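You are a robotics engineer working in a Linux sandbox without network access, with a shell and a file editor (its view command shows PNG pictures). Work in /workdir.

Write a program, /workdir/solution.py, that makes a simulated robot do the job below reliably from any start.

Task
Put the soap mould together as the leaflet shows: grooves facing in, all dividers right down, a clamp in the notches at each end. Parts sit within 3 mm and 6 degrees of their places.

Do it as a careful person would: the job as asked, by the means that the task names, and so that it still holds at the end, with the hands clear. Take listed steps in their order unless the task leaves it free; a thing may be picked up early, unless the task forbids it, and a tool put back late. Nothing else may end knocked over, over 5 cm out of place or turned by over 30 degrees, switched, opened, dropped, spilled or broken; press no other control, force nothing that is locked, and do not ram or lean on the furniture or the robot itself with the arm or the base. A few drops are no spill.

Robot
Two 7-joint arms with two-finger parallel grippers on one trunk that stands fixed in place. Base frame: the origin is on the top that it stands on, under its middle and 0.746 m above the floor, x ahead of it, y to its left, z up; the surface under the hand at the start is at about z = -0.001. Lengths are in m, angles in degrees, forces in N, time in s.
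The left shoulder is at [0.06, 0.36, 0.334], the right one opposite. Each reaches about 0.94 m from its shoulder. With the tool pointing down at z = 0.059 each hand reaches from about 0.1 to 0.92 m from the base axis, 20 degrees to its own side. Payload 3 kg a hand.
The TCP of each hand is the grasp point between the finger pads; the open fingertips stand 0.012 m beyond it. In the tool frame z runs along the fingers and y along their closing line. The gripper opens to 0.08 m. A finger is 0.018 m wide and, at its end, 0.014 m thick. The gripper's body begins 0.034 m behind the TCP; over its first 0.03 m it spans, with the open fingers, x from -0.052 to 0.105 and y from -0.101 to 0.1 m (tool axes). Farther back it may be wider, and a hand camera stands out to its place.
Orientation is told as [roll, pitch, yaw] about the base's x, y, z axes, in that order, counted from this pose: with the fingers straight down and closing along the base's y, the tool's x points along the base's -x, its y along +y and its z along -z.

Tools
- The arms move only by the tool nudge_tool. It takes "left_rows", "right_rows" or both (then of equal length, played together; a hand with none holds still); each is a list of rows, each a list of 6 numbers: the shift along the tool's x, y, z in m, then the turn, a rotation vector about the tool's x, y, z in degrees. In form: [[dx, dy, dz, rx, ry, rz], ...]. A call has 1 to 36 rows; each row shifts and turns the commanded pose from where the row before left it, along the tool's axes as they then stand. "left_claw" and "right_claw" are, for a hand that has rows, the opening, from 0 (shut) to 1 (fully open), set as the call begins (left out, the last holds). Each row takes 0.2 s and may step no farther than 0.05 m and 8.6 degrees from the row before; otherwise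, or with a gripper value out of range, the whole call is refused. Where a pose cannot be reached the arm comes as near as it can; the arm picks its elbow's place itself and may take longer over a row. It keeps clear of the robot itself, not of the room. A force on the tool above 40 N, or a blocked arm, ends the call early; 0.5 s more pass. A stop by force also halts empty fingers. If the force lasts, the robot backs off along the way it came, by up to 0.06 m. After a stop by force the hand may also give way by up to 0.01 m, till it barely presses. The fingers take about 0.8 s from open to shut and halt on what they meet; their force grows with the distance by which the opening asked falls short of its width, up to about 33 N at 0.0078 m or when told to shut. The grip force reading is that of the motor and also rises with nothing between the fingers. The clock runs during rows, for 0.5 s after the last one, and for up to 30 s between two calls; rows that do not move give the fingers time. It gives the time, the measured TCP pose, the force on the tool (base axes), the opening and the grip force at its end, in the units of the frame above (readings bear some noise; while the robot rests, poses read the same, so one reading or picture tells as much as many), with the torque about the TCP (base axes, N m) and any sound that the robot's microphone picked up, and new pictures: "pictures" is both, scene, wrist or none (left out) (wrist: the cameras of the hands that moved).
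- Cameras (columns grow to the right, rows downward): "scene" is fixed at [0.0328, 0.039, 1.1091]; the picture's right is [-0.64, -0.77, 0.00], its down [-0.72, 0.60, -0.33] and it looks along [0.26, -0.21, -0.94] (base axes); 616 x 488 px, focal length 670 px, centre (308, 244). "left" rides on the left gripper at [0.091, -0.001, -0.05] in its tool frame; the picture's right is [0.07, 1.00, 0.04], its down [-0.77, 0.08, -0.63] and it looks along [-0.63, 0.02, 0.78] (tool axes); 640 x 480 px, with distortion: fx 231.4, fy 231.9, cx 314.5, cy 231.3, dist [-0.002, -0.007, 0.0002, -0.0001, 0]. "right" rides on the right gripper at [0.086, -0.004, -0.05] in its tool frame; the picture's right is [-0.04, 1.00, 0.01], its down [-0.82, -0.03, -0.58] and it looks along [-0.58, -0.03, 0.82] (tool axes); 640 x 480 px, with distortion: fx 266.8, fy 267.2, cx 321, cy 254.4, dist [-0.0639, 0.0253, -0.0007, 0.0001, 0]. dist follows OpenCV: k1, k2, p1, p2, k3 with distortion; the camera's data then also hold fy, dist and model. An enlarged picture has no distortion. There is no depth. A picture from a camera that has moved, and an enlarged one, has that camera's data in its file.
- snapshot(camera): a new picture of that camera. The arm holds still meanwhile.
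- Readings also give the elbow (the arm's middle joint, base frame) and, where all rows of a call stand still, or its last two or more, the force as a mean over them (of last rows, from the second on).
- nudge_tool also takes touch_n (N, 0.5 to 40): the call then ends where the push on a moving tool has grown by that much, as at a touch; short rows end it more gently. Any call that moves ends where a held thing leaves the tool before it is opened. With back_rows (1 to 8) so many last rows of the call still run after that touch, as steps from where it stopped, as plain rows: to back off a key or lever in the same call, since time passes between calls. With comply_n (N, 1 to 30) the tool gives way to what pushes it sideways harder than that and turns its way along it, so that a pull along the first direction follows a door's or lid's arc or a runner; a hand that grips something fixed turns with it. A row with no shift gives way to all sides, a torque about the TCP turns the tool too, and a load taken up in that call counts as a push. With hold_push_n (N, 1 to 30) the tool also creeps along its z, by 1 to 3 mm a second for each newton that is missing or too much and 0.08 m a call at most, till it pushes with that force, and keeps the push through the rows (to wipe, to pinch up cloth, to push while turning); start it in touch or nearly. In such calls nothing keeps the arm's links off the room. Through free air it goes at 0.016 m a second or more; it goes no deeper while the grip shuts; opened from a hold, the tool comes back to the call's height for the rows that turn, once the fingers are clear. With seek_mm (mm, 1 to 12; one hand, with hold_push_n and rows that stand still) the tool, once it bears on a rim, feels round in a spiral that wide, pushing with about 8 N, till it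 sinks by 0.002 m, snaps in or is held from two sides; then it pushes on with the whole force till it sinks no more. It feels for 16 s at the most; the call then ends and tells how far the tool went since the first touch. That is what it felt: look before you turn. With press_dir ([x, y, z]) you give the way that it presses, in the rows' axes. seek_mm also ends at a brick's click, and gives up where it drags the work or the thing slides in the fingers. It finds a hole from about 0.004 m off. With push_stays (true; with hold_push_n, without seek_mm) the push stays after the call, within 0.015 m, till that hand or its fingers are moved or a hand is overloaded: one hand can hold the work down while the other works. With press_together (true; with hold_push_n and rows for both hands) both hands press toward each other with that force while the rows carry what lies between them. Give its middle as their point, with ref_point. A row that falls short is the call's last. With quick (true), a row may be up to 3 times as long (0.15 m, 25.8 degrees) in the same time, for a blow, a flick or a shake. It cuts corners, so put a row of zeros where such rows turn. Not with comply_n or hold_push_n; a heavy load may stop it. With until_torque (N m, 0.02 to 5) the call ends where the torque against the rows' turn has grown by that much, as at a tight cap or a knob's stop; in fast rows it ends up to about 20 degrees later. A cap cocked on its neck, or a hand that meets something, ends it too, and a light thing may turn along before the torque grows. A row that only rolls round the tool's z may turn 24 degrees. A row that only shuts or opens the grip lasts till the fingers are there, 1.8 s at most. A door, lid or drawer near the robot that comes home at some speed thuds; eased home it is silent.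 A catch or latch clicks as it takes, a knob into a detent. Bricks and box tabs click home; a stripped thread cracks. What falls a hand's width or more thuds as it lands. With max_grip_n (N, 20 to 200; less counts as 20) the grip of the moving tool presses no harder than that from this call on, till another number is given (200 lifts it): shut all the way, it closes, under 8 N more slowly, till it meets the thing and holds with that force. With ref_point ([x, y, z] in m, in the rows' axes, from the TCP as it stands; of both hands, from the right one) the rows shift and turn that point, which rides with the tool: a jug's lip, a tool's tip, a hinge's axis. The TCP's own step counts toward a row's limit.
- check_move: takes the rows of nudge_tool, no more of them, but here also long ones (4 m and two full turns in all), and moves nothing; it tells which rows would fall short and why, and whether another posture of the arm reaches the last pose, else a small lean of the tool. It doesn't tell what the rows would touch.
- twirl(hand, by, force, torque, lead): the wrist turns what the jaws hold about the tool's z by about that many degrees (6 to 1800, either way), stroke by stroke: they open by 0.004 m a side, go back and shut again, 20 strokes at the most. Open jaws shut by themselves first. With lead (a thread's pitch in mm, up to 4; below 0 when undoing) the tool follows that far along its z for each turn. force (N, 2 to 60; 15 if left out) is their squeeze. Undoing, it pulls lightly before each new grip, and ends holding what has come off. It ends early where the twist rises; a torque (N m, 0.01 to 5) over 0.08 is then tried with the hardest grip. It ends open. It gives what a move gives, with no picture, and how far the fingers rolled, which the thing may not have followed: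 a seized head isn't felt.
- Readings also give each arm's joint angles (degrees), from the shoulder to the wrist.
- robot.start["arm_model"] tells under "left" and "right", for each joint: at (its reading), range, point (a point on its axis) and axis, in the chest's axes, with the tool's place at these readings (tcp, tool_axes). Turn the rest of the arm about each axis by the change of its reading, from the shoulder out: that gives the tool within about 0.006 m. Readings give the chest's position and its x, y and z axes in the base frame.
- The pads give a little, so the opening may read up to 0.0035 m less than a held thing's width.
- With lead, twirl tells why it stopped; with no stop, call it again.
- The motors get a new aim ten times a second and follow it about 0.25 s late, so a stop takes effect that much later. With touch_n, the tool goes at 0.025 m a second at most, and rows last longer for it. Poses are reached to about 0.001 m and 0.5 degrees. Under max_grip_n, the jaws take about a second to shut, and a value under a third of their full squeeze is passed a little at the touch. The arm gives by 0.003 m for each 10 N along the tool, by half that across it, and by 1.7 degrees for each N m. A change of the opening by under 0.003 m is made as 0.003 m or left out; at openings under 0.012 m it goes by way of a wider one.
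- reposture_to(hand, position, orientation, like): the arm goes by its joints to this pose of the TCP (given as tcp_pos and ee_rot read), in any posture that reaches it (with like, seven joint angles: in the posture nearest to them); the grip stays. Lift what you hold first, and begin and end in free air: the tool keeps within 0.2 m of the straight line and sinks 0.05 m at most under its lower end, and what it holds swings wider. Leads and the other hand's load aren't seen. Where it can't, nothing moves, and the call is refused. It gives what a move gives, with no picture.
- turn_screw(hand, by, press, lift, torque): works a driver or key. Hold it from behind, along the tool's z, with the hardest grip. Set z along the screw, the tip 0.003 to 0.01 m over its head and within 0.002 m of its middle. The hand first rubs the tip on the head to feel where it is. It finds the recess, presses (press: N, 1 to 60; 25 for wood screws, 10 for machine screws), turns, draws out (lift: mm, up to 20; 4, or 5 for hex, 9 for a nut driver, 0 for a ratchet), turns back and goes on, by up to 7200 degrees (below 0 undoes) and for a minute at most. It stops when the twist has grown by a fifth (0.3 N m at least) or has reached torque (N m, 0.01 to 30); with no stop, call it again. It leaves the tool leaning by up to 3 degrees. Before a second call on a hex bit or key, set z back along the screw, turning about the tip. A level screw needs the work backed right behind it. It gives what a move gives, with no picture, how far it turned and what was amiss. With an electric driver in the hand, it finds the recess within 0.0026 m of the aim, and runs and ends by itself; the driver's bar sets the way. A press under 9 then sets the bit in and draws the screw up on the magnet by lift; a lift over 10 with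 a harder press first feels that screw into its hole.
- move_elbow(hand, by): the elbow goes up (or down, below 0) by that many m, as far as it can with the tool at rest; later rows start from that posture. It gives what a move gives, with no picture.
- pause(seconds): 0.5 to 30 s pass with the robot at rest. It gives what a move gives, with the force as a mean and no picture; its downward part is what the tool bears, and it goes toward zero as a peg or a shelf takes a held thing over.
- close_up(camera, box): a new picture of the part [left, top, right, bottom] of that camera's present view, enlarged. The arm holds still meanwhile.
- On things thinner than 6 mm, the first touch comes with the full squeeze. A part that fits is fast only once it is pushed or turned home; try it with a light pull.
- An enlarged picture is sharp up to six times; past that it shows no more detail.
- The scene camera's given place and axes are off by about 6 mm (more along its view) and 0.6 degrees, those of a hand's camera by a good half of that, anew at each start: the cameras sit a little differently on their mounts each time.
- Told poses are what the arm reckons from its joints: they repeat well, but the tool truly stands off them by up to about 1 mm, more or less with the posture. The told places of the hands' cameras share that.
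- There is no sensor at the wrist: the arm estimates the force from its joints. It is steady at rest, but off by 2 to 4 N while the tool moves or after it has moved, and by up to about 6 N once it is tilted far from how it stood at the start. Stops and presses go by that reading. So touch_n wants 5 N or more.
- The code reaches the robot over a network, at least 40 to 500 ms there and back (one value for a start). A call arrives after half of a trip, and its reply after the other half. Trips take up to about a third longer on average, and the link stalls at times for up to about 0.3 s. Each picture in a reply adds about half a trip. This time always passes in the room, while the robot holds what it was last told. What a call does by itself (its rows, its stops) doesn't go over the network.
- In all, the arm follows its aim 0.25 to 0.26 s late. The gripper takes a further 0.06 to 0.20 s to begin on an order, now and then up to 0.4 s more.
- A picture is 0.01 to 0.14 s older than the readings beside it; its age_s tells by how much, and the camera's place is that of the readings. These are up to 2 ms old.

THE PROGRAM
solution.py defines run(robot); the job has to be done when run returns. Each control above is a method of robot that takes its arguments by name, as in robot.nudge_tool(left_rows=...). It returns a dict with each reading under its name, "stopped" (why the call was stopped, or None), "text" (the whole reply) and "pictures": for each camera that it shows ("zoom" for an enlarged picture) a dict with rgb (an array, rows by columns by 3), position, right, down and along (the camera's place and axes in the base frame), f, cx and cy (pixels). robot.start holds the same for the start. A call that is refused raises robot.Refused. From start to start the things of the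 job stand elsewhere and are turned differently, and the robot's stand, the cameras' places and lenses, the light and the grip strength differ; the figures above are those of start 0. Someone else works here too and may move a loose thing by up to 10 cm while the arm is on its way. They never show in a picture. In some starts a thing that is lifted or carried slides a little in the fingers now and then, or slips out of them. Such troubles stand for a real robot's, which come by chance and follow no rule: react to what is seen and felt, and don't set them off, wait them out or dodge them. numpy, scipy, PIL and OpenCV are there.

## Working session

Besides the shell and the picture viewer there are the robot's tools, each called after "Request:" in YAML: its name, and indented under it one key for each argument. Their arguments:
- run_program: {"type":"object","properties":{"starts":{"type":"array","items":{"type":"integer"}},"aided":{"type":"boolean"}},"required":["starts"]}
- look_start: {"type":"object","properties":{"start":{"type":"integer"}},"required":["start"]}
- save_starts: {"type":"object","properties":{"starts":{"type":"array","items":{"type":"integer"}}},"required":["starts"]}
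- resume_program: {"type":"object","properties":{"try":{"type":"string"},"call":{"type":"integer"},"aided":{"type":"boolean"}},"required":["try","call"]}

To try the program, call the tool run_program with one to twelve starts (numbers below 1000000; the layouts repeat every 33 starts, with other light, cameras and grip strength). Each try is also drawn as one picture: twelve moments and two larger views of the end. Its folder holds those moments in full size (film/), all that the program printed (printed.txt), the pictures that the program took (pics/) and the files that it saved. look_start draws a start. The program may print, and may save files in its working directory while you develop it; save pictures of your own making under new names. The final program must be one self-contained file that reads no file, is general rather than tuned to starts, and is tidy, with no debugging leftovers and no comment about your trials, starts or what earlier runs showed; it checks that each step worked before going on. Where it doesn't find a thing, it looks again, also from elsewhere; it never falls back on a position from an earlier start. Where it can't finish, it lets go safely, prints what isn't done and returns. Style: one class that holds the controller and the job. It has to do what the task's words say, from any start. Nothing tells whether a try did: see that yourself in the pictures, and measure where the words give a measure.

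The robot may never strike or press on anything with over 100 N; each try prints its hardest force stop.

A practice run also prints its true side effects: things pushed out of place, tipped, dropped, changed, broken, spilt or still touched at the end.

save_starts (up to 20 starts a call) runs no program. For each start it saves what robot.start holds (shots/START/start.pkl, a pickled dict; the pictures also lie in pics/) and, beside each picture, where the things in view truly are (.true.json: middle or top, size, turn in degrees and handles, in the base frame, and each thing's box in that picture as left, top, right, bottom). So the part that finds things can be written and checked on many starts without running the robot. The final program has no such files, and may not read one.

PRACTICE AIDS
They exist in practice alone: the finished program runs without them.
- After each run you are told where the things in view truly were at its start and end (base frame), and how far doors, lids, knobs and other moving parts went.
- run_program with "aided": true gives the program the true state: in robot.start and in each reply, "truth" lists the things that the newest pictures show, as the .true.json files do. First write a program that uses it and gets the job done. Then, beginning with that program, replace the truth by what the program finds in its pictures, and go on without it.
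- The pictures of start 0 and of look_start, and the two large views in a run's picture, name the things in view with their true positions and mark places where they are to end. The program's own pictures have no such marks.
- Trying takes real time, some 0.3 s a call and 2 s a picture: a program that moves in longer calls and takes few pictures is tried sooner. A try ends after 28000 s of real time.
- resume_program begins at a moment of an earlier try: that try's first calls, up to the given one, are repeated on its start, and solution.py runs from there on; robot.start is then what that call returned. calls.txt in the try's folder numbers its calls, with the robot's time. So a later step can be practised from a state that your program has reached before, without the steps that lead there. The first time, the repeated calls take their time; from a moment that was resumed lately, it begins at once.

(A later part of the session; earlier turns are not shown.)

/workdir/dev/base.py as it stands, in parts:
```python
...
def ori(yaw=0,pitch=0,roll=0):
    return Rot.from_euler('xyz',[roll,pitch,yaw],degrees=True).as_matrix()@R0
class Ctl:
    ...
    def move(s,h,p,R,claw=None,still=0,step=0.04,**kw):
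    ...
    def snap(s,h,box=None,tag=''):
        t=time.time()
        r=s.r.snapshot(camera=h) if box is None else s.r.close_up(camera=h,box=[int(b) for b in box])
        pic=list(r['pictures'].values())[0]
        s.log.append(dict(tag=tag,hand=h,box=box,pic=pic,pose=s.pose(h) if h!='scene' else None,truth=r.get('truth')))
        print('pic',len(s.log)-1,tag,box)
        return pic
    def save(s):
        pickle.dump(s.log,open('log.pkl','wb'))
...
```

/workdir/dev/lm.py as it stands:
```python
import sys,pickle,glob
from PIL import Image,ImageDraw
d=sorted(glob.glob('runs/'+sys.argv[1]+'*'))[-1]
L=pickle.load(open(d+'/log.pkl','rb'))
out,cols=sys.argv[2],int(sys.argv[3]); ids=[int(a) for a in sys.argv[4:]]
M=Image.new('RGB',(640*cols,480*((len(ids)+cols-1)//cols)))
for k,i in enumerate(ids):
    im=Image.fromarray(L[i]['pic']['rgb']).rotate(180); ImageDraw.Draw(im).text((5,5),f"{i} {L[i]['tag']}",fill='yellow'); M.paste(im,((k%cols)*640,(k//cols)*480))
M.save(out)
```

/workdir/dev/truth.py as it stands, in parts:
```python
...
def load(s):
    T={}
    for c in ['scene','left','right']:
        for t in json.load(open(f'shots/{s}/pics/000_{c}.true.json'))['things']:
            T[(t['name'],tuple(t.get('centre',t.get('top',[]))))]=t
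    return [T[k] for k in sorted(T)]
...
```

```bash
cd /workdir && d=$(ls -d runs/* | tail -1); echo $d; grep -v '^pic' $d/printed.txt | sed 's/w 0.08 None \[.*\] t/t/; s/move //' | grep -v '^right_\|^chest' | cut -c1-330 | head -62; python3 dev/lm.py 008 dev/a.png 3 0 3 4 5 6 7
```

```text
runs/008_start2
left [ 0.45 -0.    0.38] err [-0.6  0.3 -0.4] [ 0.  -0.2  0. ] F [0.2, -0.3, 0.2] t 1.6
left [ 0.33 -0.1   0.12] err [-0.4 -0.5  0. ] [-0.03  0.1  -0.1 ] F [0.3, 0.0, -0.4] t 4.5
{'position': array([ 0.309 , -0.0163,  0.1698]), 'right': array([ 0.9826,  0.1852, -0.0115]), 'down': array([ 0.1607, -0.8185,  0.5515]), 'along': array([ 0.0927, -0.5438, -0.8341]), 'f': 202.6, 'cx': 320.4, 'cy': 228.8, 'age_s': 0.043}
{'position': array([ 0.309 , -0.0162,  0.1699]), 'right': array([ 0.9824,  0.1863, -0.0116]), 'down': array([ 0.1617, -0.8182,  0.5516]), 'along': array([ 0.0933, -0.5438, -0.834 ]), 'f': 233.6, 'cx': 318.1, 'cy': 223.1, 'age_s': 0.034, 'rgb': (480, 640, 3)}
{'position': array([ 0.309 , -0.0162,  0.1699]), 'right': array([ 0.9824,  0.1864, -0.0116]), 'down': array([ 0.1618, -0.8182,  0.5516]), 'along': array([ 0.0934, -0.5438, -0.834 ]), 'f': 250.2, 'cx': 316.9, 'cy': 232.1, 'age_s': 0.051, 'rgb': (480, 640, 3)}
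servo
left [ 0.33 -0.14  0.09] err [ 0.   0.3 -1. ] [ 0.24 -0.14 -0.  ] F [0.6, -0.1, -0.1] t 7.3
left [ 0.33 -0.14  0.09] err [0.  0.4 0.6] [-0.32  0.02 -0.  ] F [0.2, 0.2, 0.2] t 8.4
left [ 0.33 -0.14  0.09] err [-0.1 -0.7  0.6] [ 0.15 -0.17 -0.  ] F [0.0, -0.4, 0.7] t 9.6
left [ 0.33 -0.14  0.09] err [ 0.3  0.2 -0.6] [ 0.15 -0.17 -0.  ] F [0.4, -0.6, 0.0] t 10.7
left [ 0.33 -0.14  0.09] err [ 0.1  0.  -0.4] [-0.23  0.46 -0.  ] F [-0.7, -1.6, 0.2] t 11.8
left [ 0.33 -0.14  0.09] err [0.  0.  0.6] [ 0.15 -0.17 -0.  ] F [0.6, 0.0, -0.7] t 13.0
descend
left [ 0.33  -0.14   0.088] err [0.  0.4 0.5] [ 0.15 -0.17 -0.  ] F [0.3, 0.2, 0.6] t 14.3
left [ 0.33  -0.14   0.086] err [0.1 0.1 0.1] [ 0.15 -0.17 -0.  ] F [0.9, -0.5, 0.3] t 15.6
left [ 0.33  -0.14   0.084] err [ 0.1 -0.1  0.1] [ 0.15 -0.17 -0.  ] F [0.0, -0.4, -0.1] t 16.8
left [ 0.33  -0.14   0.082] err [ 0.2 -0.1  0.6] [ 0.15 -0.17 -0.  ] F [0.1, -0.2, 0.5] t 18.1
left [ 0.33 -0.14  0.08] err [0.2 0.2 0.5] [ 0.15 -0.17 -0.  ] F [-0.2, -0.6, 1.0] t 19.4
left [ 0.33 -0.14  0.07] err [-0.1  0.1  0.4] [ 0.15 -0.17 -0.  ] F [0.0, -0.5, 0.4] t 21.4
left [ 0.33 -0.14  0.06] err [-0.1 -0.5  0.9] [ 0.15 -0.17 -0.  ] F [0.1, 0.0, 0.4] t 23.6
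left [ 0.33 -0.14  0.05] err [0.1 0.  0.1] [ 0.15 -0.17 -0.  ] F [-0.5, -0.2, 1.3] t 25.6
lateral
left [ 0.3302 -0.14    0.05  ] err [-0.1  0.1  0.1] [ 0.15 -0.17 -0.  ] F [-0.3, -0.2, 1.2] t 26.8
left [ 0.3304 -0.14    0.05  ] err [-0.3  0.1  0.1] [ 0.15 -0.17 -0.  ] F [-0.5, -0.1, 1.3] t 27.9
left [ 0.3306 -0.14    0.05  ] err [0.4 0.1 0.2] [ 0.15 -0.17 -0.  ] F [-0.6, -0.3, 0.1] t 29.1
left [ 0.3308 -0.14    0.05  ] err [0.1 0.1 0.2] [ 0.15 -0.17 -0.  ] F [-0.8, -0.6, 0.1] t 30.3
left [ 0.3306 -0.14    0.05  ] err [0.3 0.1 0.2] [ 0.15 -0.17 -0.  ] F [-0.7, -0.4, 0.2] t 31.4
left [ 0.3304 -0.14    0.05  ] err [0.5 0.1 0.2] [ 0.15 -0.17 -0.  ] F [-0.5, -0.5, 0.2] t 32.6
left [ 0.3302 -0.14    0.05  ] err [-0.3  0.1  0.2] [ 0.15 -0.17 -0.  ] F [0.7, 0.4, 0.2] t 33.7
left [ 0.33 -0.14  0.05] err [-0.1  0.1  0.2] [ 0.15 -0.17 -0.  ] F [0.7, 0.2, 0.5] t 34.9
left [ 0.3298 -0.14    0.05  ] err [0.1 0.1 0.1] [ 0.15 -0.17 -0.  ] F [0.5, 0.2, 0.4] t 36.0
left [ 0.3296 -0.14    0.05  ] err [0.4 0.1 0.2] [ 0.15 -0.17 -0.  ] F [0.5, 0.2, 0.4] t 37.2
yaw
left [ 0.33 -0.14  0.05] err [-0.1  0.1  0.2] [ 0.15 -0.17 -0.1 ] F [0.6, 0.2, 0.5] t 38.4
left [ 0.33 -0.14  0.05] err [-0.1  0.1  0.2] [ 0.15 -0.17 -0.2 ] F [0.5, 0.2, 0.5] t 39.5
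left [ 0.33 -0.14  0.05] err [-0.1  0.1  0.1] [ 0.15 -0.17  0.2 ] F [0.3, -1.0, 0.5] t 40.6
left [ 0.33 -0.14  0.05] err [-0.1  0.1  0.1] [ 0.15 -0.17  0.1 ] F [0.1, -1.1, 0.4] t 41.8
left [ 0.33 -0.14  0.05] err [-0.1  0.1  0.1] [ 0.15 -0.17 -0.  ] F [0.2, -1.1, 0.6] t 42.9
left [ 0.33 -0.14  0.05] err [-0.1  0.1  0.1] [ 0.15 -0.17  0.1 ] F [0.0, -1.1, 0.8] t 44.0
left [ 0.33 -0.14  0.05] err [-0.1  0.1  0.1] [ 0.15 -0.17  0.2 ] F [0.0, -1.0, 0.5] t 45.2
left [ 0.33 -0.14  0.05] err [-0.1  0.1  0.1] [ 0.15 -0.17  0.3 ] F [0.0, -1.2, 0.6] t 46.4
left [ 0.33 -0.14  0.05] err [-0.1  0.1  0.1] [ 0.15 -0.17 -0.1 ] F [0.6, -0.3, 0.3] t 47.6
left [ 0.33 -0.14  0.05] err [-0.1  0.1  0.1] [ 0.15 -0.17 -0.  ] F [0.5, -0.3, 0.4] t 48.7
left [ 0.33 -0.14  0.05] err [-0.1  0.1  0.1] [ 0.15 -0.17  0.1 ] F [0.6, -0.3, 0.3] t 49.9
left [ 0.33 -0.14  0.05] err [-0.1  0.1  0.1] [ 0.15 -0.17  0.2 ] F [0.6, -0.4, 0.3] t 51.1
left [ 0.33 -0.14  0.05] err [-0.1  0.1  0.1] [ 0.15 -0.17  0.3 ] F [0.7, -0.5, 0.3] t 52.2
touch
left [ 0.33  -0.14   0.025] err [ 0.   0.6 14.1] [ 0.12 -0.07 -0.  ] F [0.2, 0.2, 0.3] w 0.0 stopped in row 15 (left hand): the force on the tool changed by as much as was asked; the commanded pose now lies on the row's line, as far along as the tool got [52.7, 32.8, 8.1, 121.6, -10.3, 26.3, -6.1] t 55.9
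clock: 55.9
left_tcp_pos: [0.33, -0.1394, 0.0391]
left_ee_rot: [0.1, 0.1, -75.0]
left_ft_force: [0.2, 0.2, 0.3]
left_torque: [-0.09, -0.09, 0.45]
left_gripper_width: 0.0
left_grasp_force: 19.5
left_joint angles: [52.7, 32.8, 8.1, 121.6, -10.3, 26.3, -6.1]
left_elbow: [0.1959, 0.162, 0.5549]
left joints allow a turn about the tool's z of: [230.0, -170.0]
stopped in row 15 (left hand): the force on the tool changed by as much as was asked; the commanded pose now lies on the row's line, as far along as the tool got
[0.4, 0.1, -0.3] [0.33, -0.1394, 0.0391]
left [ 0.33   -0.1394  0.0401] err [ 0.2 -0.4 -0.1] [ 0.15 -0.17 -0.  ] F [0.4, 0.9, -0.6] w 0.0 None [52.7, 32.7, 8.1, 121.7, -10.3, 26.3, -6.1] t 59.2
left [ 0.33   -0.1394  0.0411] err [-0.1 -0.2 -0. ] [ 0.15 -0.17 -0.  ] F [0.6, -0.8, 0.2] w 0.0 None [52.7, 32.6, 8.1, 121.7, -10.3, 26.4, -6.1] t 60.8
```

View /workdir/dev/a.png

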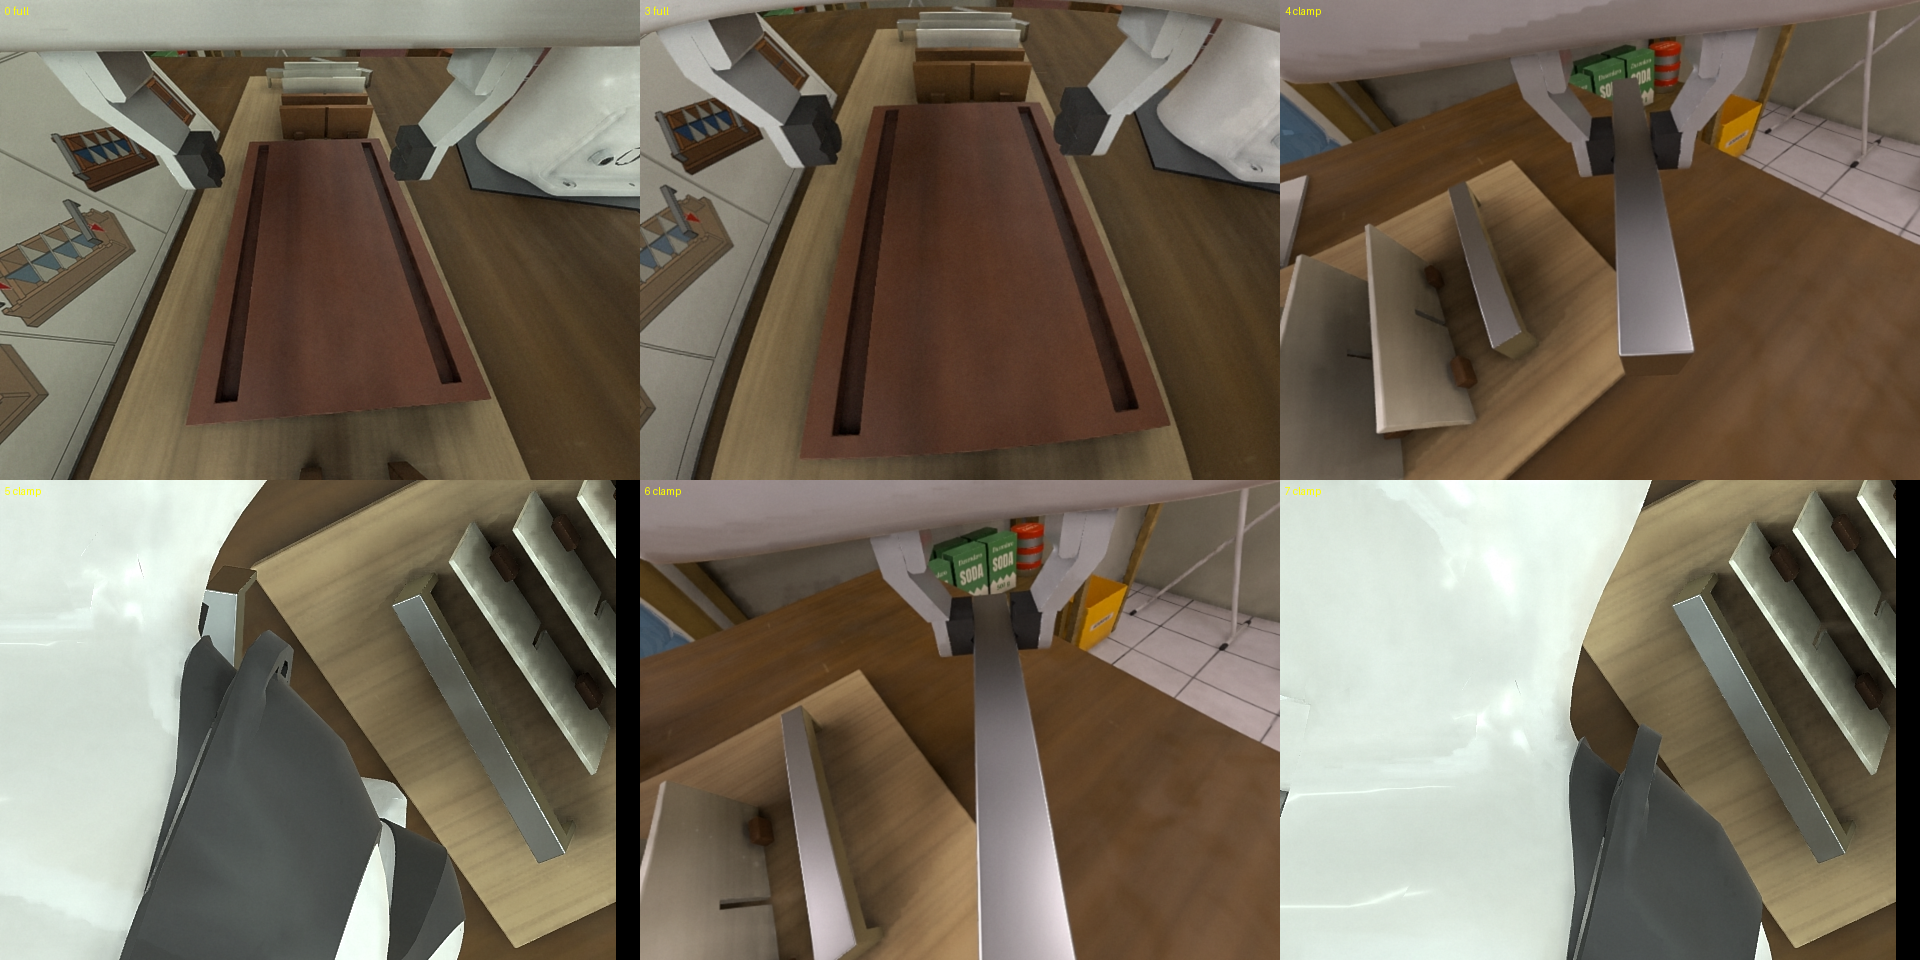

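```bash
cd /workdir && sed -n '/^lateral/,/^touch/p' runs/008_start2/printed.txt | sed 's/move left//; s/w 0.08 None//; s/F \[[^]]*\]//'
cat dev/kin.py dev/base.py > solution.py; cat >> solution.py <<'E'
def run(robot):
    c=Ctl(robot)
    h='left'
    c.move(h,[0.45,-0.0,0.38],ori(0))
    c.move(h,[0.33,-0.1,0.12],ori(-75))
    def go(p,R,**kw):
        c.move(h,p,R,**kw); c.snap(h,[60,0,580,390],'t'); c.log[-1]['cmd']=(p,R); c.log[-1]['q']=c.last['left_joint angles']
    for z in (0.1,0.098,0.096,0.094,0.092,0.09): go([0.33,-0.12,z],ori(-75),step=0.002)
    for x in (2,4,6,8,10,12,10,8,6,4,2,0): go([0.33+x*1e-4,-0.12,0.09],ori(-75))
    for x in (3,6,9,12,9,6,3,0): go([0.33,-0.12+x*1e-4,0.09],ori(-75))
    for y in (0.1,0.2,0.3,0.4,0.5,0.6,0.7,0.8,0.6,0.4,0.2,0): go([0.33,-0.12,0.09],ori(-75+y))
    c.save()
E
```

```text
lateral
 [ 0.3302 -0.14    0.05  ] err [-0.1  0.1  0.1] [ 0.15 -0.17 -0.  ]   [52.6, 31.3, 8.4, 122.0, -9.9, 27.4, -6.4] t 26.8
 [ 0.3304 -0.14    0.05  ] err [-0.3  0.1  0.1] [ 0.15 -0.17 -0.  ]   [52.6, 31.3, 8.4, 122.0, -9.9, 27.4, -6.4] t 27.9
 [ 0.3306 -0.14    0.05  ] err [0.4 0.1 0.2] [ 0.15 -0.17 -0.  ]   [52.5, 31.4, 8.4, 121.9, -9.9, 27.4, -6.5] t 29.1
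 [ 0.3308 -0.14    0.05  ] err [0.1 0.1 0.2] [ 0.15 -0.17 -0.  ]   [52.5, 31.4, 8.4, 121.9, -9.9, 27.4, -6.5] t 30.3
 [ 0.3306 -0.14    0.05  ] err [0.3 0.1 0.2] [ 0.15 -0.17 -0.  ]   [52.5, 31.4, 8.4, 121.9, -9.9, 27.4, -6.5] t 31.4
 [ 0.3304 -0.14    0.05  ] err [0.5 0.1 0.2] [ 0.15 -0.17 -0.  ]   [52.5, 31.4, 8.4, 121.9, -9.9, 27.4, -6.5] t 32.6
 [ 0.3302 -0.14    0.05  ] err [-0.3  0.1  0.2] [ 0.15 -0.17 -0.  ]   [52.6, 31.3, 8.4, 122.0, -9.9, 27.3, -6.4] t 33.7
 [ 0.33 -0.14  0.05] err [-0.1  0.1  0.2] [ 0.15 -0.17 -0.  ]   [52.6, 31.3, 8.4, 122.0, -9.9, 27.3, -6.4] t 34.9
 [ 0.3298 -0.14    0.05  ] err [0.1 0.1 0.1] [ 0.15 -0.17 -0.  ]   [52.6, 31.3, 8.4, 122.0, -9.9, 27.3, -6.4] t 36.0
 [ 0.3296 -0.14    0.05  ] err [0.4 0.1 0.2] [ 0.15 -0.17 -0.  ]   [52.6, 31.3, 8.4, 122.0, -9.9, 27.3, -6.4] t 37.2
yaw
 [ 0.33 -0.14  0.05] err [-0.1  0.1  0.2] [ 0.15 -0.17 -0.1 ]   [52.6, 31.3, 8.4, 122.0, -9.9, 27.3, -6.4] t 38.4
 [ 0.33 -0.14  0.05] err [-0.1  0.1  0.2] [ 0.15 -0.17 -0.2 ]   [52.6, 31.3, 8.4, 122.0, -9.9, 27.3, -6.4] t 39.5
 [ 0.33 -0.14  0.05] err [-0.1  0.1  0.1] [ 0.15 -0.17  0.2 ]   [52.7, 31.3, 8.3, 122.0, -9.8, 27.3, -5.9] t 40.6
 [ 0.33 -0.14  0.05] err [-0.1  0.1  0.1] [ 0.15 -0.17  0.1 ]   [52.7, 31.3, 8.3, 122.0, -9.8, 27.3, -5.9] t 41.8
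 [ 0.33 -0.14  0.05] err [-0.1  0.1  0.1] [ 0.15 -0.17 -0.  ]   [52.7, 31.3, 8.3, 122.0, -9.8, 27.3, -5.9] t 42.9
 [ 0.33 -0.14  0.05] err [-0.1  0.1  0.1] [ 0.15 -0.17  0.1 ]   [52.7, 31.3, 8.3, 122.0, -9.8, 27.3, -5.9] t 44.0
 [ 0.33 -0.14  0.05] err [-0.1  0.1  0.1] [ 0.15 -0.17  0.2 ]   [52.7, 31.3, 8.3, 122.0, -9.8, 27.3, -5.9] t 45.2
 [ 0.33 -0.14  0.05] err [-0.1  0.1  0.1] [ 0.15 -0.17  0.3 ]   [52.7, 31.3, 8.3, 122.0, -9.8, 27.3, -5.9] t 46.4
 [ 0.33 -0.14  0.05] err [-0.1  0.1  0.1] [ 0.15 -0.17 -0.1 ]   [52.6, 31.3, 8.4, 122.0, -10.0, 27.3, -6.4] t 47.6
 [ 0.33 -0.14  0.05] err [-0.1  0.1  0.1] [ 0.15 -0.17 -0.  ]   [52.6, 31.3, 8.4, 122.0, -10.0, 27.3, -6.4] t 48.7
 [ 0.33 -0.14  0.05] err [-0.1  0.1  0.1] [ 0.15 -0.17  0.1 ]   [52.6, 31.3, 8.4, 122.0, -10.0, 27.3, -6.4] t 49.9
 [ 0.33 -0.14  0.05] err [-0.1  0.1  0.1] [ 0.15 -0.17  0.2 ]   [52.6, 31.3, 8.4, 122.0, -10.0, 27.3, -6.4] t 51.1
 [ 0.33 -0.14  0.05] err [-0.1  0.1  0.1] [ 0.15 -0.17  0.3 ]   [52.6, 31.3, 8.4, 122.0, -10.0, 27.3, -6.4] t 52.2
touch
```

Request:
run_program:
  starts: [2]
  aided: true

```text
start 2: the program ran to its end; ended at 59 s after 78 calls; force stops 0; side effects: none; picture: runs/009_start2/film.png
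truly, at the start (base frame, m): soap mould base middle [0.329, -0.147, 0.017], turned -75.0 degrees; long wall middle [0.276, 0.145, 0.032], turned 103.0 degrees; end wall middle [0.358, -0.328, 0.028], turned 13.0 degrees; mould clamp middle [0.428, -0.508, 0.021], turned 98.0 degrees; long wall middle [0.228, 0.134, 0.032], turned -77.0 degrees; end wall middle [0.367, -0.366, 0.028], turned -167.0 degrees; mould clamp middle [0.375, -0.602, 0.01], turned 66.0 degrees; long divider middle [0.331, 0.148, 0.032], turned -77.0 degrees; cross divider middle [0.375, -0.401, 0.032], turned 13.0 degrees; cross divider middle [0.383, -0.435, 0.032], turned 13.0 degrees; cross divider middle [0.392, -0.469, 0.032], turned 13.0 degrees; mould leaflet middle [0.572, -0.093, 0.129], turned -77.0 degrees; carboy pump middle [0.968, -0.051, 0.259], slid to -0.0 (shut 0.0, open 0.03); mould parts board middle [0.345, -0.147, 0.008], turned -77.0 degrees
truly, at the end (base frame, m): soap mould base middle [0.329, -0.147, 0.017], turned -75.0 degrees; long wall middle [0.276, 0.145, 0.032], turned 103.0 degrees; end wall middle [0.358, -0.328, 0.028], turned 13.0 degrees; mould clamp middle [0.428, -0.508, 0.021], turned 98.0 degrees; long wall middle [0.228, 0.134, 0.032], turned -77.0 degrees; end wall middle [0.367, -0.366, 0.028], turned -167.0 degrees; mould clamp middle [0.375, -0.602, 0.01], turned 66.0 degrees; long divider middle [0.331, 0.148, 0.032], turned -77.0 degrees; cross divider middle [0.375, -0.401, 0.032], turned 13.0 degrees; cross divider middle [0.383, -0.435, 0.032], turned 13.0 degrees; cross divider middle [0.392, -0.469, 0.032], turned 13.0 degrees; mould parts board middle [0.345, -0.147, 0.008], turned -77.0 degrees; mould leaflet middle [0.572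, -0.093, 0.129], turned -77.0 degrees
truly, parts that move: carboy pump slides from 0 (shut) to 30 (open) mm: -0 at the start, -0 to -0 on the way, -0 at the end
3   -0.1197  0.09  ] err [ 0.4 -0.8  0.2] [ 0.03 -0.1  -0.  ] F [0.1, -0.3, 0.0] w 0.08 None [50.7, 23.9, 9.4, 126.8, -7.9, 29.8, -8.8] t 41.3
pic 24 t [60, 0, 580, 390]
move left [ 0.33 -0.12  0.09] err [ 0.4 -0.4  0.2] [ 0.03 -0.1  -0.  ] F [0.1, -0.3, 0.0] w 0.08 None [50.7, 23.9, 9.4, 126.8, -7.9, 29.8, -8.8] t 42.6
pic 25 t [60, 0, 580, 390]
move left [ 0.33 -0.12  0.09] err [ 0.4 -0.4  0.2] [ 0.03 -0.1  -0.1 ] F [0.2, -0.2, -0.2] w 0.08 None [50.7, 23.9, 9.4, 126.8, -7.9, 29.8, -8.8] t 43.9
pic 26 t [60, 0, 580, 390]
move left [ 0.33 -0.12  0.09] err [ 0.4 -0.4  0.2] [ 0.03 -0.1  -0.2 ] F [0.0, -0.3, 0.0] w 0.08 None [50.7, 23.9, 9.4, 126.8, -7.9, 29.8, -8.8] t 45.2
pic 27 t [60, 0, 580, 390]
move left [ 0.33 -0.12  0.09] err [ 0.4 -0.4  0.2] [ 0.03 -0.1  -0.3 ] F [0.1, -0.3, 0.0] w 0.08 None [50.7, 23.9, 9.4, 126.8, -7.9, 29.8, -8.8] t 46.6
pic 28 t [60, 0, 580, 390]
move left [ 0.33 -0.12  0.09] err [ 0.4 -0.4  0.1] [ 0.03 -0.1   0.1 ] F [0.6, -1.3, 0.1] w 0.08 None [50.8, 23.9, 9.3, 126.8, -7.8, 29.8, -8.3] t 47.9
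pic 29 t [60, 0, 580, 390]
move left [ 0.33 -0.12  0.09] err [ 0.4 -0.4  0.1] [ 0.03 -0.1   0.  ] F [0.5, -1.5, 0.2] w 0.08 None [50.8, 23.9, 9.3, 126.8, -7.8, 29.8, -8.3] t 49.2
pic 30 t [60, 0, 580, 390]
move left [ 0.33 -0.12  0.09] err [ 0.4 -0.4  0.1] [ 0.03 -0.1  -0.1 ] F [0.6, -1.5, 0.2] w 0.08 None [50.8, 23.9, 9.3, 126.8, -7.8, 29.8, -8.3] t 50.5
pic 31 t [60, 0, 580, 390]
move left [ 0.33 -0.12  0.09] err [ 0.4 -0.4  0.1] [ 0.03 -0.1  -0.2 ] F [0.6, -1.5, 0.2] w 0.08 None [50.8, 23.9, 9.3, 126.8, -7.8, 29.8, -8.3] t 51.8
pic 32 t [60, 0, 580, 390]
move left [ 0.33 -0.12  0.09] err [ 0.4 -0.4  0.1] [ 0.03 -0.1  -0.3 ] F [0.7, -1.5, 0.1] w 0.08 None [50.8, 23.9, 9.3, 126.8, -7.8, 29.8, -8.3] t 53.2
pic 33 t [60, 0, 580, 390]
move left [ 0.33 -0.12  0.09] err [ 0.4 -0.4  0.1] [ 0.03 -0.1  -0.1 ] F [0.7, -1.5, 0.1] w 0.08 None [50.8, 23.9, 9.3, 126.8, -7.8, 29.8, -8.3] t 54.5
pic 34 t [60, 0, 580, 390]
move left [ 0.33 -0.12  0.09] err [ 0.4 -0.4  0.1] [ 0.03 -0.1   0.1 ] F [0.6, -1.6, 0.2] w 0.08 None [50.8, 23.9, 9.3, 126.8, -7.8, 29.8, -8.3] t 55.8
pic 35 t [60, 0, 580, 390]
move left [ 0.33 -0.12  0.09] err [ 0.5 -0.4  0.1] [ 0.03 -0.1  -0.2 ] F [0.3, -1.5, -0.3] w 0.08 None [50.7, 23.9, 9.4, 126.8, -7.9, 29.8, -8.8] t 57.2
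pic 36 t [60, 0, 580, 390]
move left [ 0.33 -0.12  0.09] err [ 0.4 -0.4  0.1] [ 0.03 -0.1  -0.  ] F [0.3, -1.4, -0.3] w 0.08 None [50.7, 23.9, 9.4, 126.8, -7.9, 29.8, -8.8] t 58.5
pic 37 t [60, 0, 580, 390]
```

```bash
cd /workdir && cat > dev/t2.py <<'E'
import pickle,numpy as np,cv2,glob
from scipy.spatial.transform import Rotation as Rot
np.set_printoptions(precision=2,suppress=True,linewidth=200,floatmode='fixed',sign=' ')
L=pickle.load(open(sorted(glob.glob('runs/*'))[-1]+'/log.pkl','rb'))
def C(l): p=l['pic'];return p['position'],np.array([p['right'],p['down'],p['along']]).T
def d(a,b): return np.r_[(np.array(a[0])-b[0])*1e3,np.degrees(Rot.from_matrix(a[1]@b[1].T).as_rotvec())]
ref=L[5]
def ortho(l):
    c,R=C(ref);xs,ys=np.meshgrid(np.arange(.23,.43,.0003),np.arange(-.17,-.03,.0003));P=(np.dstack([xs,ys,xs*0+.027])-c)@R
    p=l['pic'];return cv2.remap(cv2.cvtColor(p['rgb'],cv2.COLOR_RGB2GRAY),(P[...,:2]/P[...,2:]*p['f']+[p['cx'],p['cy']]).astype('f4'),None,1).astype('f4')
for i,l in enumerate(L):
    o=''
    if i>5:
        _,W=cv2.findTransformECC(ortho(ref),ortho(l),np.eye(2,3,dtype='f4'),cv2.MOTION_EUCLIDEAN,(3,100,1e-6),None,5)
        o=np.r_[-(W@[333,167,1]-[333,167])*.3,-np.degrees(W[1,0])]
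    print(d(l['cmd'],ref['cmd'])[[0,1,2,5]],'read',d(l['pose'],ref['pose'])[[0,1,2,5]],'cam',d(C(l),C(ref)),'img',o)
E
python3 dev/t2.py
```

```text
[  0.00   0.00  10.00   0.00] read [ 0.10  0.30  9.90  0.00] cam [ 0.10  0.20  9.90 -0.00 -0.02  0.00] img 
[ 0.00  0.00  8.00  0.00] read [-0.10 -0.20  8.30  0.00] cam [ 0.30 -0.40  8.40  0.01  0.00  0.00] img 
[ 0.00  0.00  6.00  0.00] read [ 0.00 -0.30  6.00  0.00] cam [ 0.20 -0.50  5.80 -0.00  0.01  0.01] img 
[ 0.00  0.00  4.00  0.00] read [ 0.00 -0.30  3.50  0.00] cam [ 0.00 -0.20  3.70  0.00  0.01  0.01] img 
[ 0.00  0.00  2.00  0.00] read [ 0.00  0.00  2.10  0.00] cam [ 0.10 -0.30  2.40  0.01 -0.01  0.01] img 
[ 0.00  0.00  0.00  0.00] read [ 0.00  0.00  0.00  0.00] cam [ 0.00  0.00  0.00  0.00 -0.00 -0.00] img 
[ 0.20  0.00  0.00  0.00] read [ 0.00  0.00  0.00  0.00] cam [ 0.00  0.00  0.00 -0.00  0.00  0.00] img [ 0.03 -0.01 -0.00]
[ 0.40  0.00  0.00  0.00] read [ 0.00  0.00  0.00  0.00] cam [ 0.00  0.00  0.00 -0.00  0.00  0.00] img [ 0.02 -0.00  0.00]
[ 0.60  0.00  0.00  0.00] read [ 0.00  0.00  0.00  0.00] cam [ 0.00  0.00  0.00 -0.00  0.00  0.00] img [ 0.02 -0.00  0.00]
[ 0.80  0.00  0.00  0.00] read [ 1.00 -0.10 -0.20  0.00] cam [ 1.10 -0.60  0.00  0.01  0.01  0.00] img [ 0.86  0.07 -0.02]
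[ 1.00  0.00  0.00  0.00] read [ 0.90 -0.10 -0.20  0.00] cam [ 1.10 -0.60  0.10  0.01  0.00 -0.00] img [ 0.87  0.05 -0.02]
[ 1.20  0.00  0.00  0.00] read [ 0.90 -0.10 -0.20  0.00] cam [ 1.10 -0.60  0.10  0.00  0.00 -0.00] img [ 0.85  0.05 -0.02]
[ 1.00  0.00  0.00  0.00] read [ 0.90 -0.10 -0.20  0.00] cam [ 1.10 -0.60  0.10  0.01  0.00 -0.00] img [ 0.85  0.05 -0.02]
[ 0.80  0.00  0.00  0.00] read [ 0.90 -0.10 -0.20  0.00] cam [ 1.10 -0.60  0.10  0.01  0.00 -0.00] img [ 0.85  0.05 -0.03]
[ 0.60  0.00  0.00  0.00] read [ 0.90 -0.10 -0.20  0.00] cam [ 1.10 -0.60  0.10  0.01  0.00 -0.00] img [ 0.86  0.06 -0.02]
[ 0.40  0.00  0.00  0.00] read [-0.10 -0.10 -0.20  0.00] cam [ 0.10 -0.30  0.00  0.01 -0.02 -0.01] img [-0.04  0.01  0.01]
[ 0.20  0.00  0.00  0.00] read [ 0.00 -0.10 -0.10  0.00] cam [ 0.20 -0.30  0.00  0.01 -0.01 -0.00] img [ 0.01 -0.02  0.00]
[ 0.00  0.00  0.00  0.00] read [ 0.00 -0.20 -0.10  0.00] cam [ 0.20 -0.30  0.00  0.01 -0.01 -0.00] img [ 0.03 -0.01  0.01]
[ 0.00  0.30  0.00  0.00] read [ 0.00 -0.20 -0.10  0.00] cam [ 0.20 -0.30  0.00  0.01 -0.01 -0.00] img [ 0.01 -0.01  0.00]
[ 0.00  0.60  0.00  0.00] read [ 0.00 -0.20 -0.10  0.00] cam [ 0.20 -0.30  0.00  0.01 -0.01 -0.00] img [ 0.02  0.00  0.00]
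[ 0.00  0.90  0.00  0.00] read [ 0.20  1.00 -0.10  0.00] cam [ 0.40  0.90  0.00  0.02 -0.00  0.01] img [ 0.38  0.39 -0.05]
[ 0.00  1.20  0.00  0.00] read [ 0.20  0.90 -0.10  0.00] cam [ 0.30  0.80  0.00  0.03  0.00  0.01] img [ 0.35  0.37 -0.05]
[ 0.00  0.90  0.00  0.00] read [ 0.20  0.90 -0.10  0.00] cam [ 0.30  0.80  0.00  0.02  0.00  0.01] img [ 0.35  0.37 -0.05]
[ 0.00  0.60  0.00  0.00] read [ 0.20  0.90 -0.10  0.00] cam [ 0.30  0.80  0.00  0.02  0.00  0.01] img [ 0.38  0.35 -0.04]
[ 0.00  0.30  0.00  0.00] read [-0.20 -0.40 -0.20  0.00] cam [ 0.10 -0.30 -0.20 -0.00  0.01  0.01] img [-0.01 -0.02  0.01]
[ 0.00  0.00  0.00  0.00] read [-0.20 -0.30 -0.20  0.00] cam [ 0.10 -0.20 -0.10 -0.00  0.01  0.01] img [ 0.03 -0.01  0.01]
[ 0.00  0.00  0.00  0.10] read [-0.20 -0.30 -0.20  0.00] cam [ 0.10 -0.20 -0.10 -0.00  0.01  0.02] img [ 0.02  0.00  0.02]
[ 0.00  0.00  0.00  0.20] read [-0.20 -0.30 -0.20  0.00] cam [ 0.10 -0.20 -0.10 -0.00  0.01  0.01] img [ 0.02 -0.01  0.02]
[ 0.00  0.00  0.00  0.30] read [-0.20 -0.30 -0.20  0.00] cam [ 0.10 -0.20 -0.10 -0.00  0.01  0.01] img [ 0.01 -0.00  0.02]
[ 0.00  0.00  0.00  0.40] read [-0.20 -0.30 -0.30  0.50] cam [-0.70 -0.40 -0.20  0.01  0.01  0.50] img [ 0.14 -0.49  0.47]
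[ 0.00  0.00  0.00  0.50] read [-0.20 -0.30 -0.30  0.50] cam [-0.70 -0.40 -0.20  0.01  0.01  0.50] img [ 0.17 -0.49  0.46]
[ 0.00  0.00  0.00  0.60] read [-0.20 -0.30 -0.30  0.50] cam [-0.70 -0.40 -0.20  0.01  0.01  0.50] img [ 0.15 -0.48  0.46]
[ 0.00  0.00  0.00  0.70] read [-0.20 -0.30 -0.30  0.50] cam [-0.70 -0.40 -0.20  0.01  0.01  0.50] img [ 0.16 -0.49  0.46]
[ 0.00  0.00  0.00  0.80] read [-0.20 -0.30 -0.30  0.50] cam [-0.70 -0.40 -0.20  0.01  0.01  0.50] img [ 0.16 -0.49  0.46]
[ 0.00  0.00  0.00  0.60] read [-0.20 -0.30 -0.30  0.50] cam [-0.70 -0.40 -0.20  0.01  0.01  0.50] img [ 0.18 -0.49  0.46]
[ 0.00  0.00  0.00  0.40] read [-0.20 -0.30 -0.30  0.50] cam [-0.70 -0.40 -0.20  0.01  0.01  0.50] img [ 0.15 -0.48  0.46]
[ 0.00  0.00  0.00  0.20] read [-0.10 -0.30 -0.30  0.00] cam [ 0.10 -0.20 -0.20  0.01 -0.00  0.00] img [ 0.06  0.01  0.01]
[ 0.00  0.00  0.00  0.00] read [-0.20 -0.30 -0.30  0.00] cam [ 0.10 -0.20 -0.20  0.01 -0.00  0.01] img [ 0.00 -0.01  0.02]
```

```bash
cd /workdir; ls; ls dev runs; cat dev/base.py; cat dev/kin.py
```

```text
dev
pics
runs
shots
solution.py
start0
dev:
a.png
b.png
base.py
c.png
dims.py
kin.py
lm.py
m0.png
m1.png
m2.png
mont.py
ov
t1.py
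t2.py
truth.py

runs:
002_start0
004_start2
005_start13
006_start13
007_start2
008_start2
009_start2
import numpy as np, pickle, time
from scipy.spatial.transform import Rotation as Rot
R0=np.diag([-1.,1,-1])
def ori(yaw=0,pitch=0,roll=0):
    return Rot.from_euler('xyz',[roll,pitch,yaw],degrees=True).as_matrix()@R0
class Ctl:
    def __init__(s,robot):
        s.r=robot; s.last=robot.start; s.n=0; s.log=[]
        s.cmd={h:s.pose(h) for h in('left','right')}
    def pose(s,h):
        r=s.last[h+'_ee_rot']
        return np.array(s.last[h+'_tcp_pos']),ori(r[2],r[1],r[0])
    def rows(s,h,p,R,step=0.04,ang=8):
        p0,Ra=s.cmd[h]; p=np.array(p,float)
        rv=Rot.from_matrix(Ra.T@R).as_rotvec()
        n=int(max(1,np.ceil(np.linalg.norm(p-p0)/step),np.ceil(np.degrees(np.linalg.norm(rv))/ang)))
        out=[]
        for i in range(n):
            Ri=Ra@Rot.from_rotvec(rv*i/n).as_matrix()
            out.append([float(x) for x in np.r_[Ri.T@(p-p0)/n,np.degrees(rv)/n]])
        return out
    def move(s,h,p,R,claw=None,still=0,step=0.04,**kw):
        rows=s.rows(h,p,R,step)+[[0.]*6]*still
        a={h+'_rows':rows}
        if claw is not None: a[h+'_claw']=claw
        s.last=s.r.nudge_tool(**a,**kw)
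        s.cmd[h]=(np.array(p,float),R)
        q,Q=s.pose(h)
        print('move',h,np.round(p,4),'err',np.round((q-p)*1000,1),np.round(np.degrees(Rot.from_matrix(Q@R.T).as_rotvec()),2),'F',s.last[h+'_ft_force'],'w',s.last[h+'_gripper_width'],s.last['stopped'],s.last[h+'_joint angles'],'t',s.last['clock'])
        if s.last['stopped']: s.cmd[h]=(q,Q)
        return s.last
    def snap(s,h,box=None,tag=''):
        t=time.time()
        r=s.r.snapshot(camera=h) if box is None else s.r.close_up(camera=h,box=[int(b) for b in box])
        pic=list(r['pictures'].values())[0]
        s.log.append(dict(tag=tag,hand=h,box=box,pic=pic,pose=s.pose(h) if h!='scene' else None,truth=r.get('truth')))
        print('pic',len(s.log)-1,tag,box)
        return pic
    def save(s):
        pickle.dump(s.log,open('log.pkl','wb'))
    def rep(s,h,p,R,like=None):
        e=Rot.from_matrix(R@R0).as_euler('xyz',degrees=True)
        t=s.last['clock']
        try:
            kw={} if like is None else dict(like=[float(x) for x in like])
            s.last=s.r.reposture_to(hand=h,position=[float(x) for x in p],orientation=[float(x) for x in e],**kw)
        except s.r.Refused as ex:
            print('REFUSED',h,p,like,ex); return False
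        s.cmd[h]=(np.array(p,float),R)
        q,Q=s.pose(h)
        print('rep',h,np.round(p,4),'err',np.round((q-p)*1000,1),np.round(np.degrees(Rot.from_matrix(Q@R.T).as_rotvec()),2),'like',None if like is None else np.round(like),'got',s.last[h+'_joint angles'],'dt',round(s.last['clock']-t,1),s.last['stopped'],s.last[h+'_ft_force'])
        return True
    def check(s,h,p,R):
        print('check',h,p,s.r.check_move(**{h+'_rows':s.rows(h,p,R,0.01)})['text'])
def best(h,p,R,flip):
    q=ik(h,np.array(p),R,1)
    q=q[(np.abs(q[:,4])>120)==flip]
    m=np.minimum(q-LIM[:,0],LIM[:,1]-q).min(1)
    c=-np.minimum(m,15)*3+np.abs(q[:,2])*0.1
    return q[c.argmin()]
def mount(c,h):
    p=c.r.start['pictures'][h]; r=c.r.start[h+'_ee_rot']; R=ori(r[2],r[1],r[0])
    return R.T@(p['position']-c.r.start[h+'_tcp_pos']),R.T@np.array([p['right'],p['down'],p['along']]).T,p
def zoom(c,h,X,width,tag=''):
    import cv2
    t,M,p=mount(c,h); P,R=c.pose(h)
    x=(R@M).T@(np.array(X)-P-R@t)
    K=np.array([[p['f'],0,p['cx']],[0,p['fy'],p['cy']],[0,0,1]])
    uv=cv2.projectPoints(x[None],np.zeros(3),np.zeros(3),K,p['dist'])[0].ravel()
    w=min(max(width/x[2]*p['f'],108),640)/2;hh=w*.75
    u=np.clip(uv[0],w,640-w);v=np.clip(uv[1],hh,480-hh)
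    return c.snap(h,[u-w,v-hh,u+w,v+hh],tag)
def local(o,yaw,x,y,z):
    a=np.radians(yaw);return np.array([o[0]+x*np.cos(a)-y*np.sin(a),o[1]+x*np.sin(a)+y*np.cos(a),z])
def camat(c,h,X,R):
    t,M,p=mount(c,h); c.move(h,np.array(X)-R@t,R,still=3)
import numpy as np
LIM=np.array([[-164.0, 164.0], [-99.0, 99.0], [-164.0, 164.0], [6.0, 174.0], [-164.0, 164.0], [-33.0, 179.0], [-209.0, 119.0]])
SH={'left':np.array([0.06,0.36,0.334]),'right':np.array([0.06,-0.36,0.334])}
SG={'left':np.array([-1,1,-1,1,-1,1,-1.]),'right':np.ones(7)}
UP=np.array([0.0825,0,0.316]);FORE=np.array([-0.0825,0,0.384]);HAND=np.array([-0.088,0,0.207])
def rot(ax,a):
    a=np.asarray(a,float);R=np.zeros(a.shape+(3,3));i,j=(ax+1)%3,(ax+2)%3
    R[...,ax,ax]=1;R[...,i,i]=R[...,j,j]=np.cos(a);R[...,j,i]=np.sin(a);R[...,i,j]=-np.sin(a);return R
def fk(h,q):
    a=np.radians(q)*SG[h];R=[np.eye(3)]
    for i in range(7): R.append(R[-1]@rot(2-i%2,a[...,i]))
    E=SH[h]+R[3]@UP;W=E+R[4]@FORE;return W+R[6]@HAND,R[7],E,W
def ik(h,p,R,step=2.):
    q7=np.radians(np.arange(LIM[6,0],LIM[6,1],step))*SG[h][6]
    R6=R@rot(2,-q7);v=p-R6@HAND-SH[h];d2=(v*v).sum(1)
    a,b=np.linalg.norm(UP),np.linalg.norm(FORE)
    out=[]
    with np.errstate(invalid='ignore'):
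        q4=np.arccos((d2-a*a-b*b)/(2*a*b))+np.arctan2(UP[0],UP[2])-np.arctan2(FORE[0],FORE[2])
        u=rot(1,-q4)@UP+FORE
        w=np.einsum('nji,nj->ni',R6,v)
        for s in(1,-1):
            q6=-np.arctan2(w[:,0],w[:,2])+s*np.arccos(u[:,2]/np.hypot(w[:,0],w[:,2]))
            w5=np.einsum('nij,nj->ni',rot(1,q6),w)
            q5=np.arctan2(0*q6,u[:,0])-np.arctan2(w5[:,1],w5[:,0])
            R3=R6@rot(1,-q6)@rot(2,-q5)@rot(1,-q4)
            for t in(1,-1):
                q=np.c_[np.arctan2(t*R3[:,1,2],t*R3[:,0,2]),t*np.arccos(R3[:,2,2]),np.arctan2(t*R3[:,2,1],-t*R3[:,2,0]),q4,q5,q6,q7]
                q[:,:6]=(q[:,:6]+np.pi)%(2*np.pi)-np.pi
                out.append(np.degrees(q)*SG[h])
    q=np.vstack(out)
    return q[((q>LIM[:,0])&(q<LIM[:,1])).all(1)]
```

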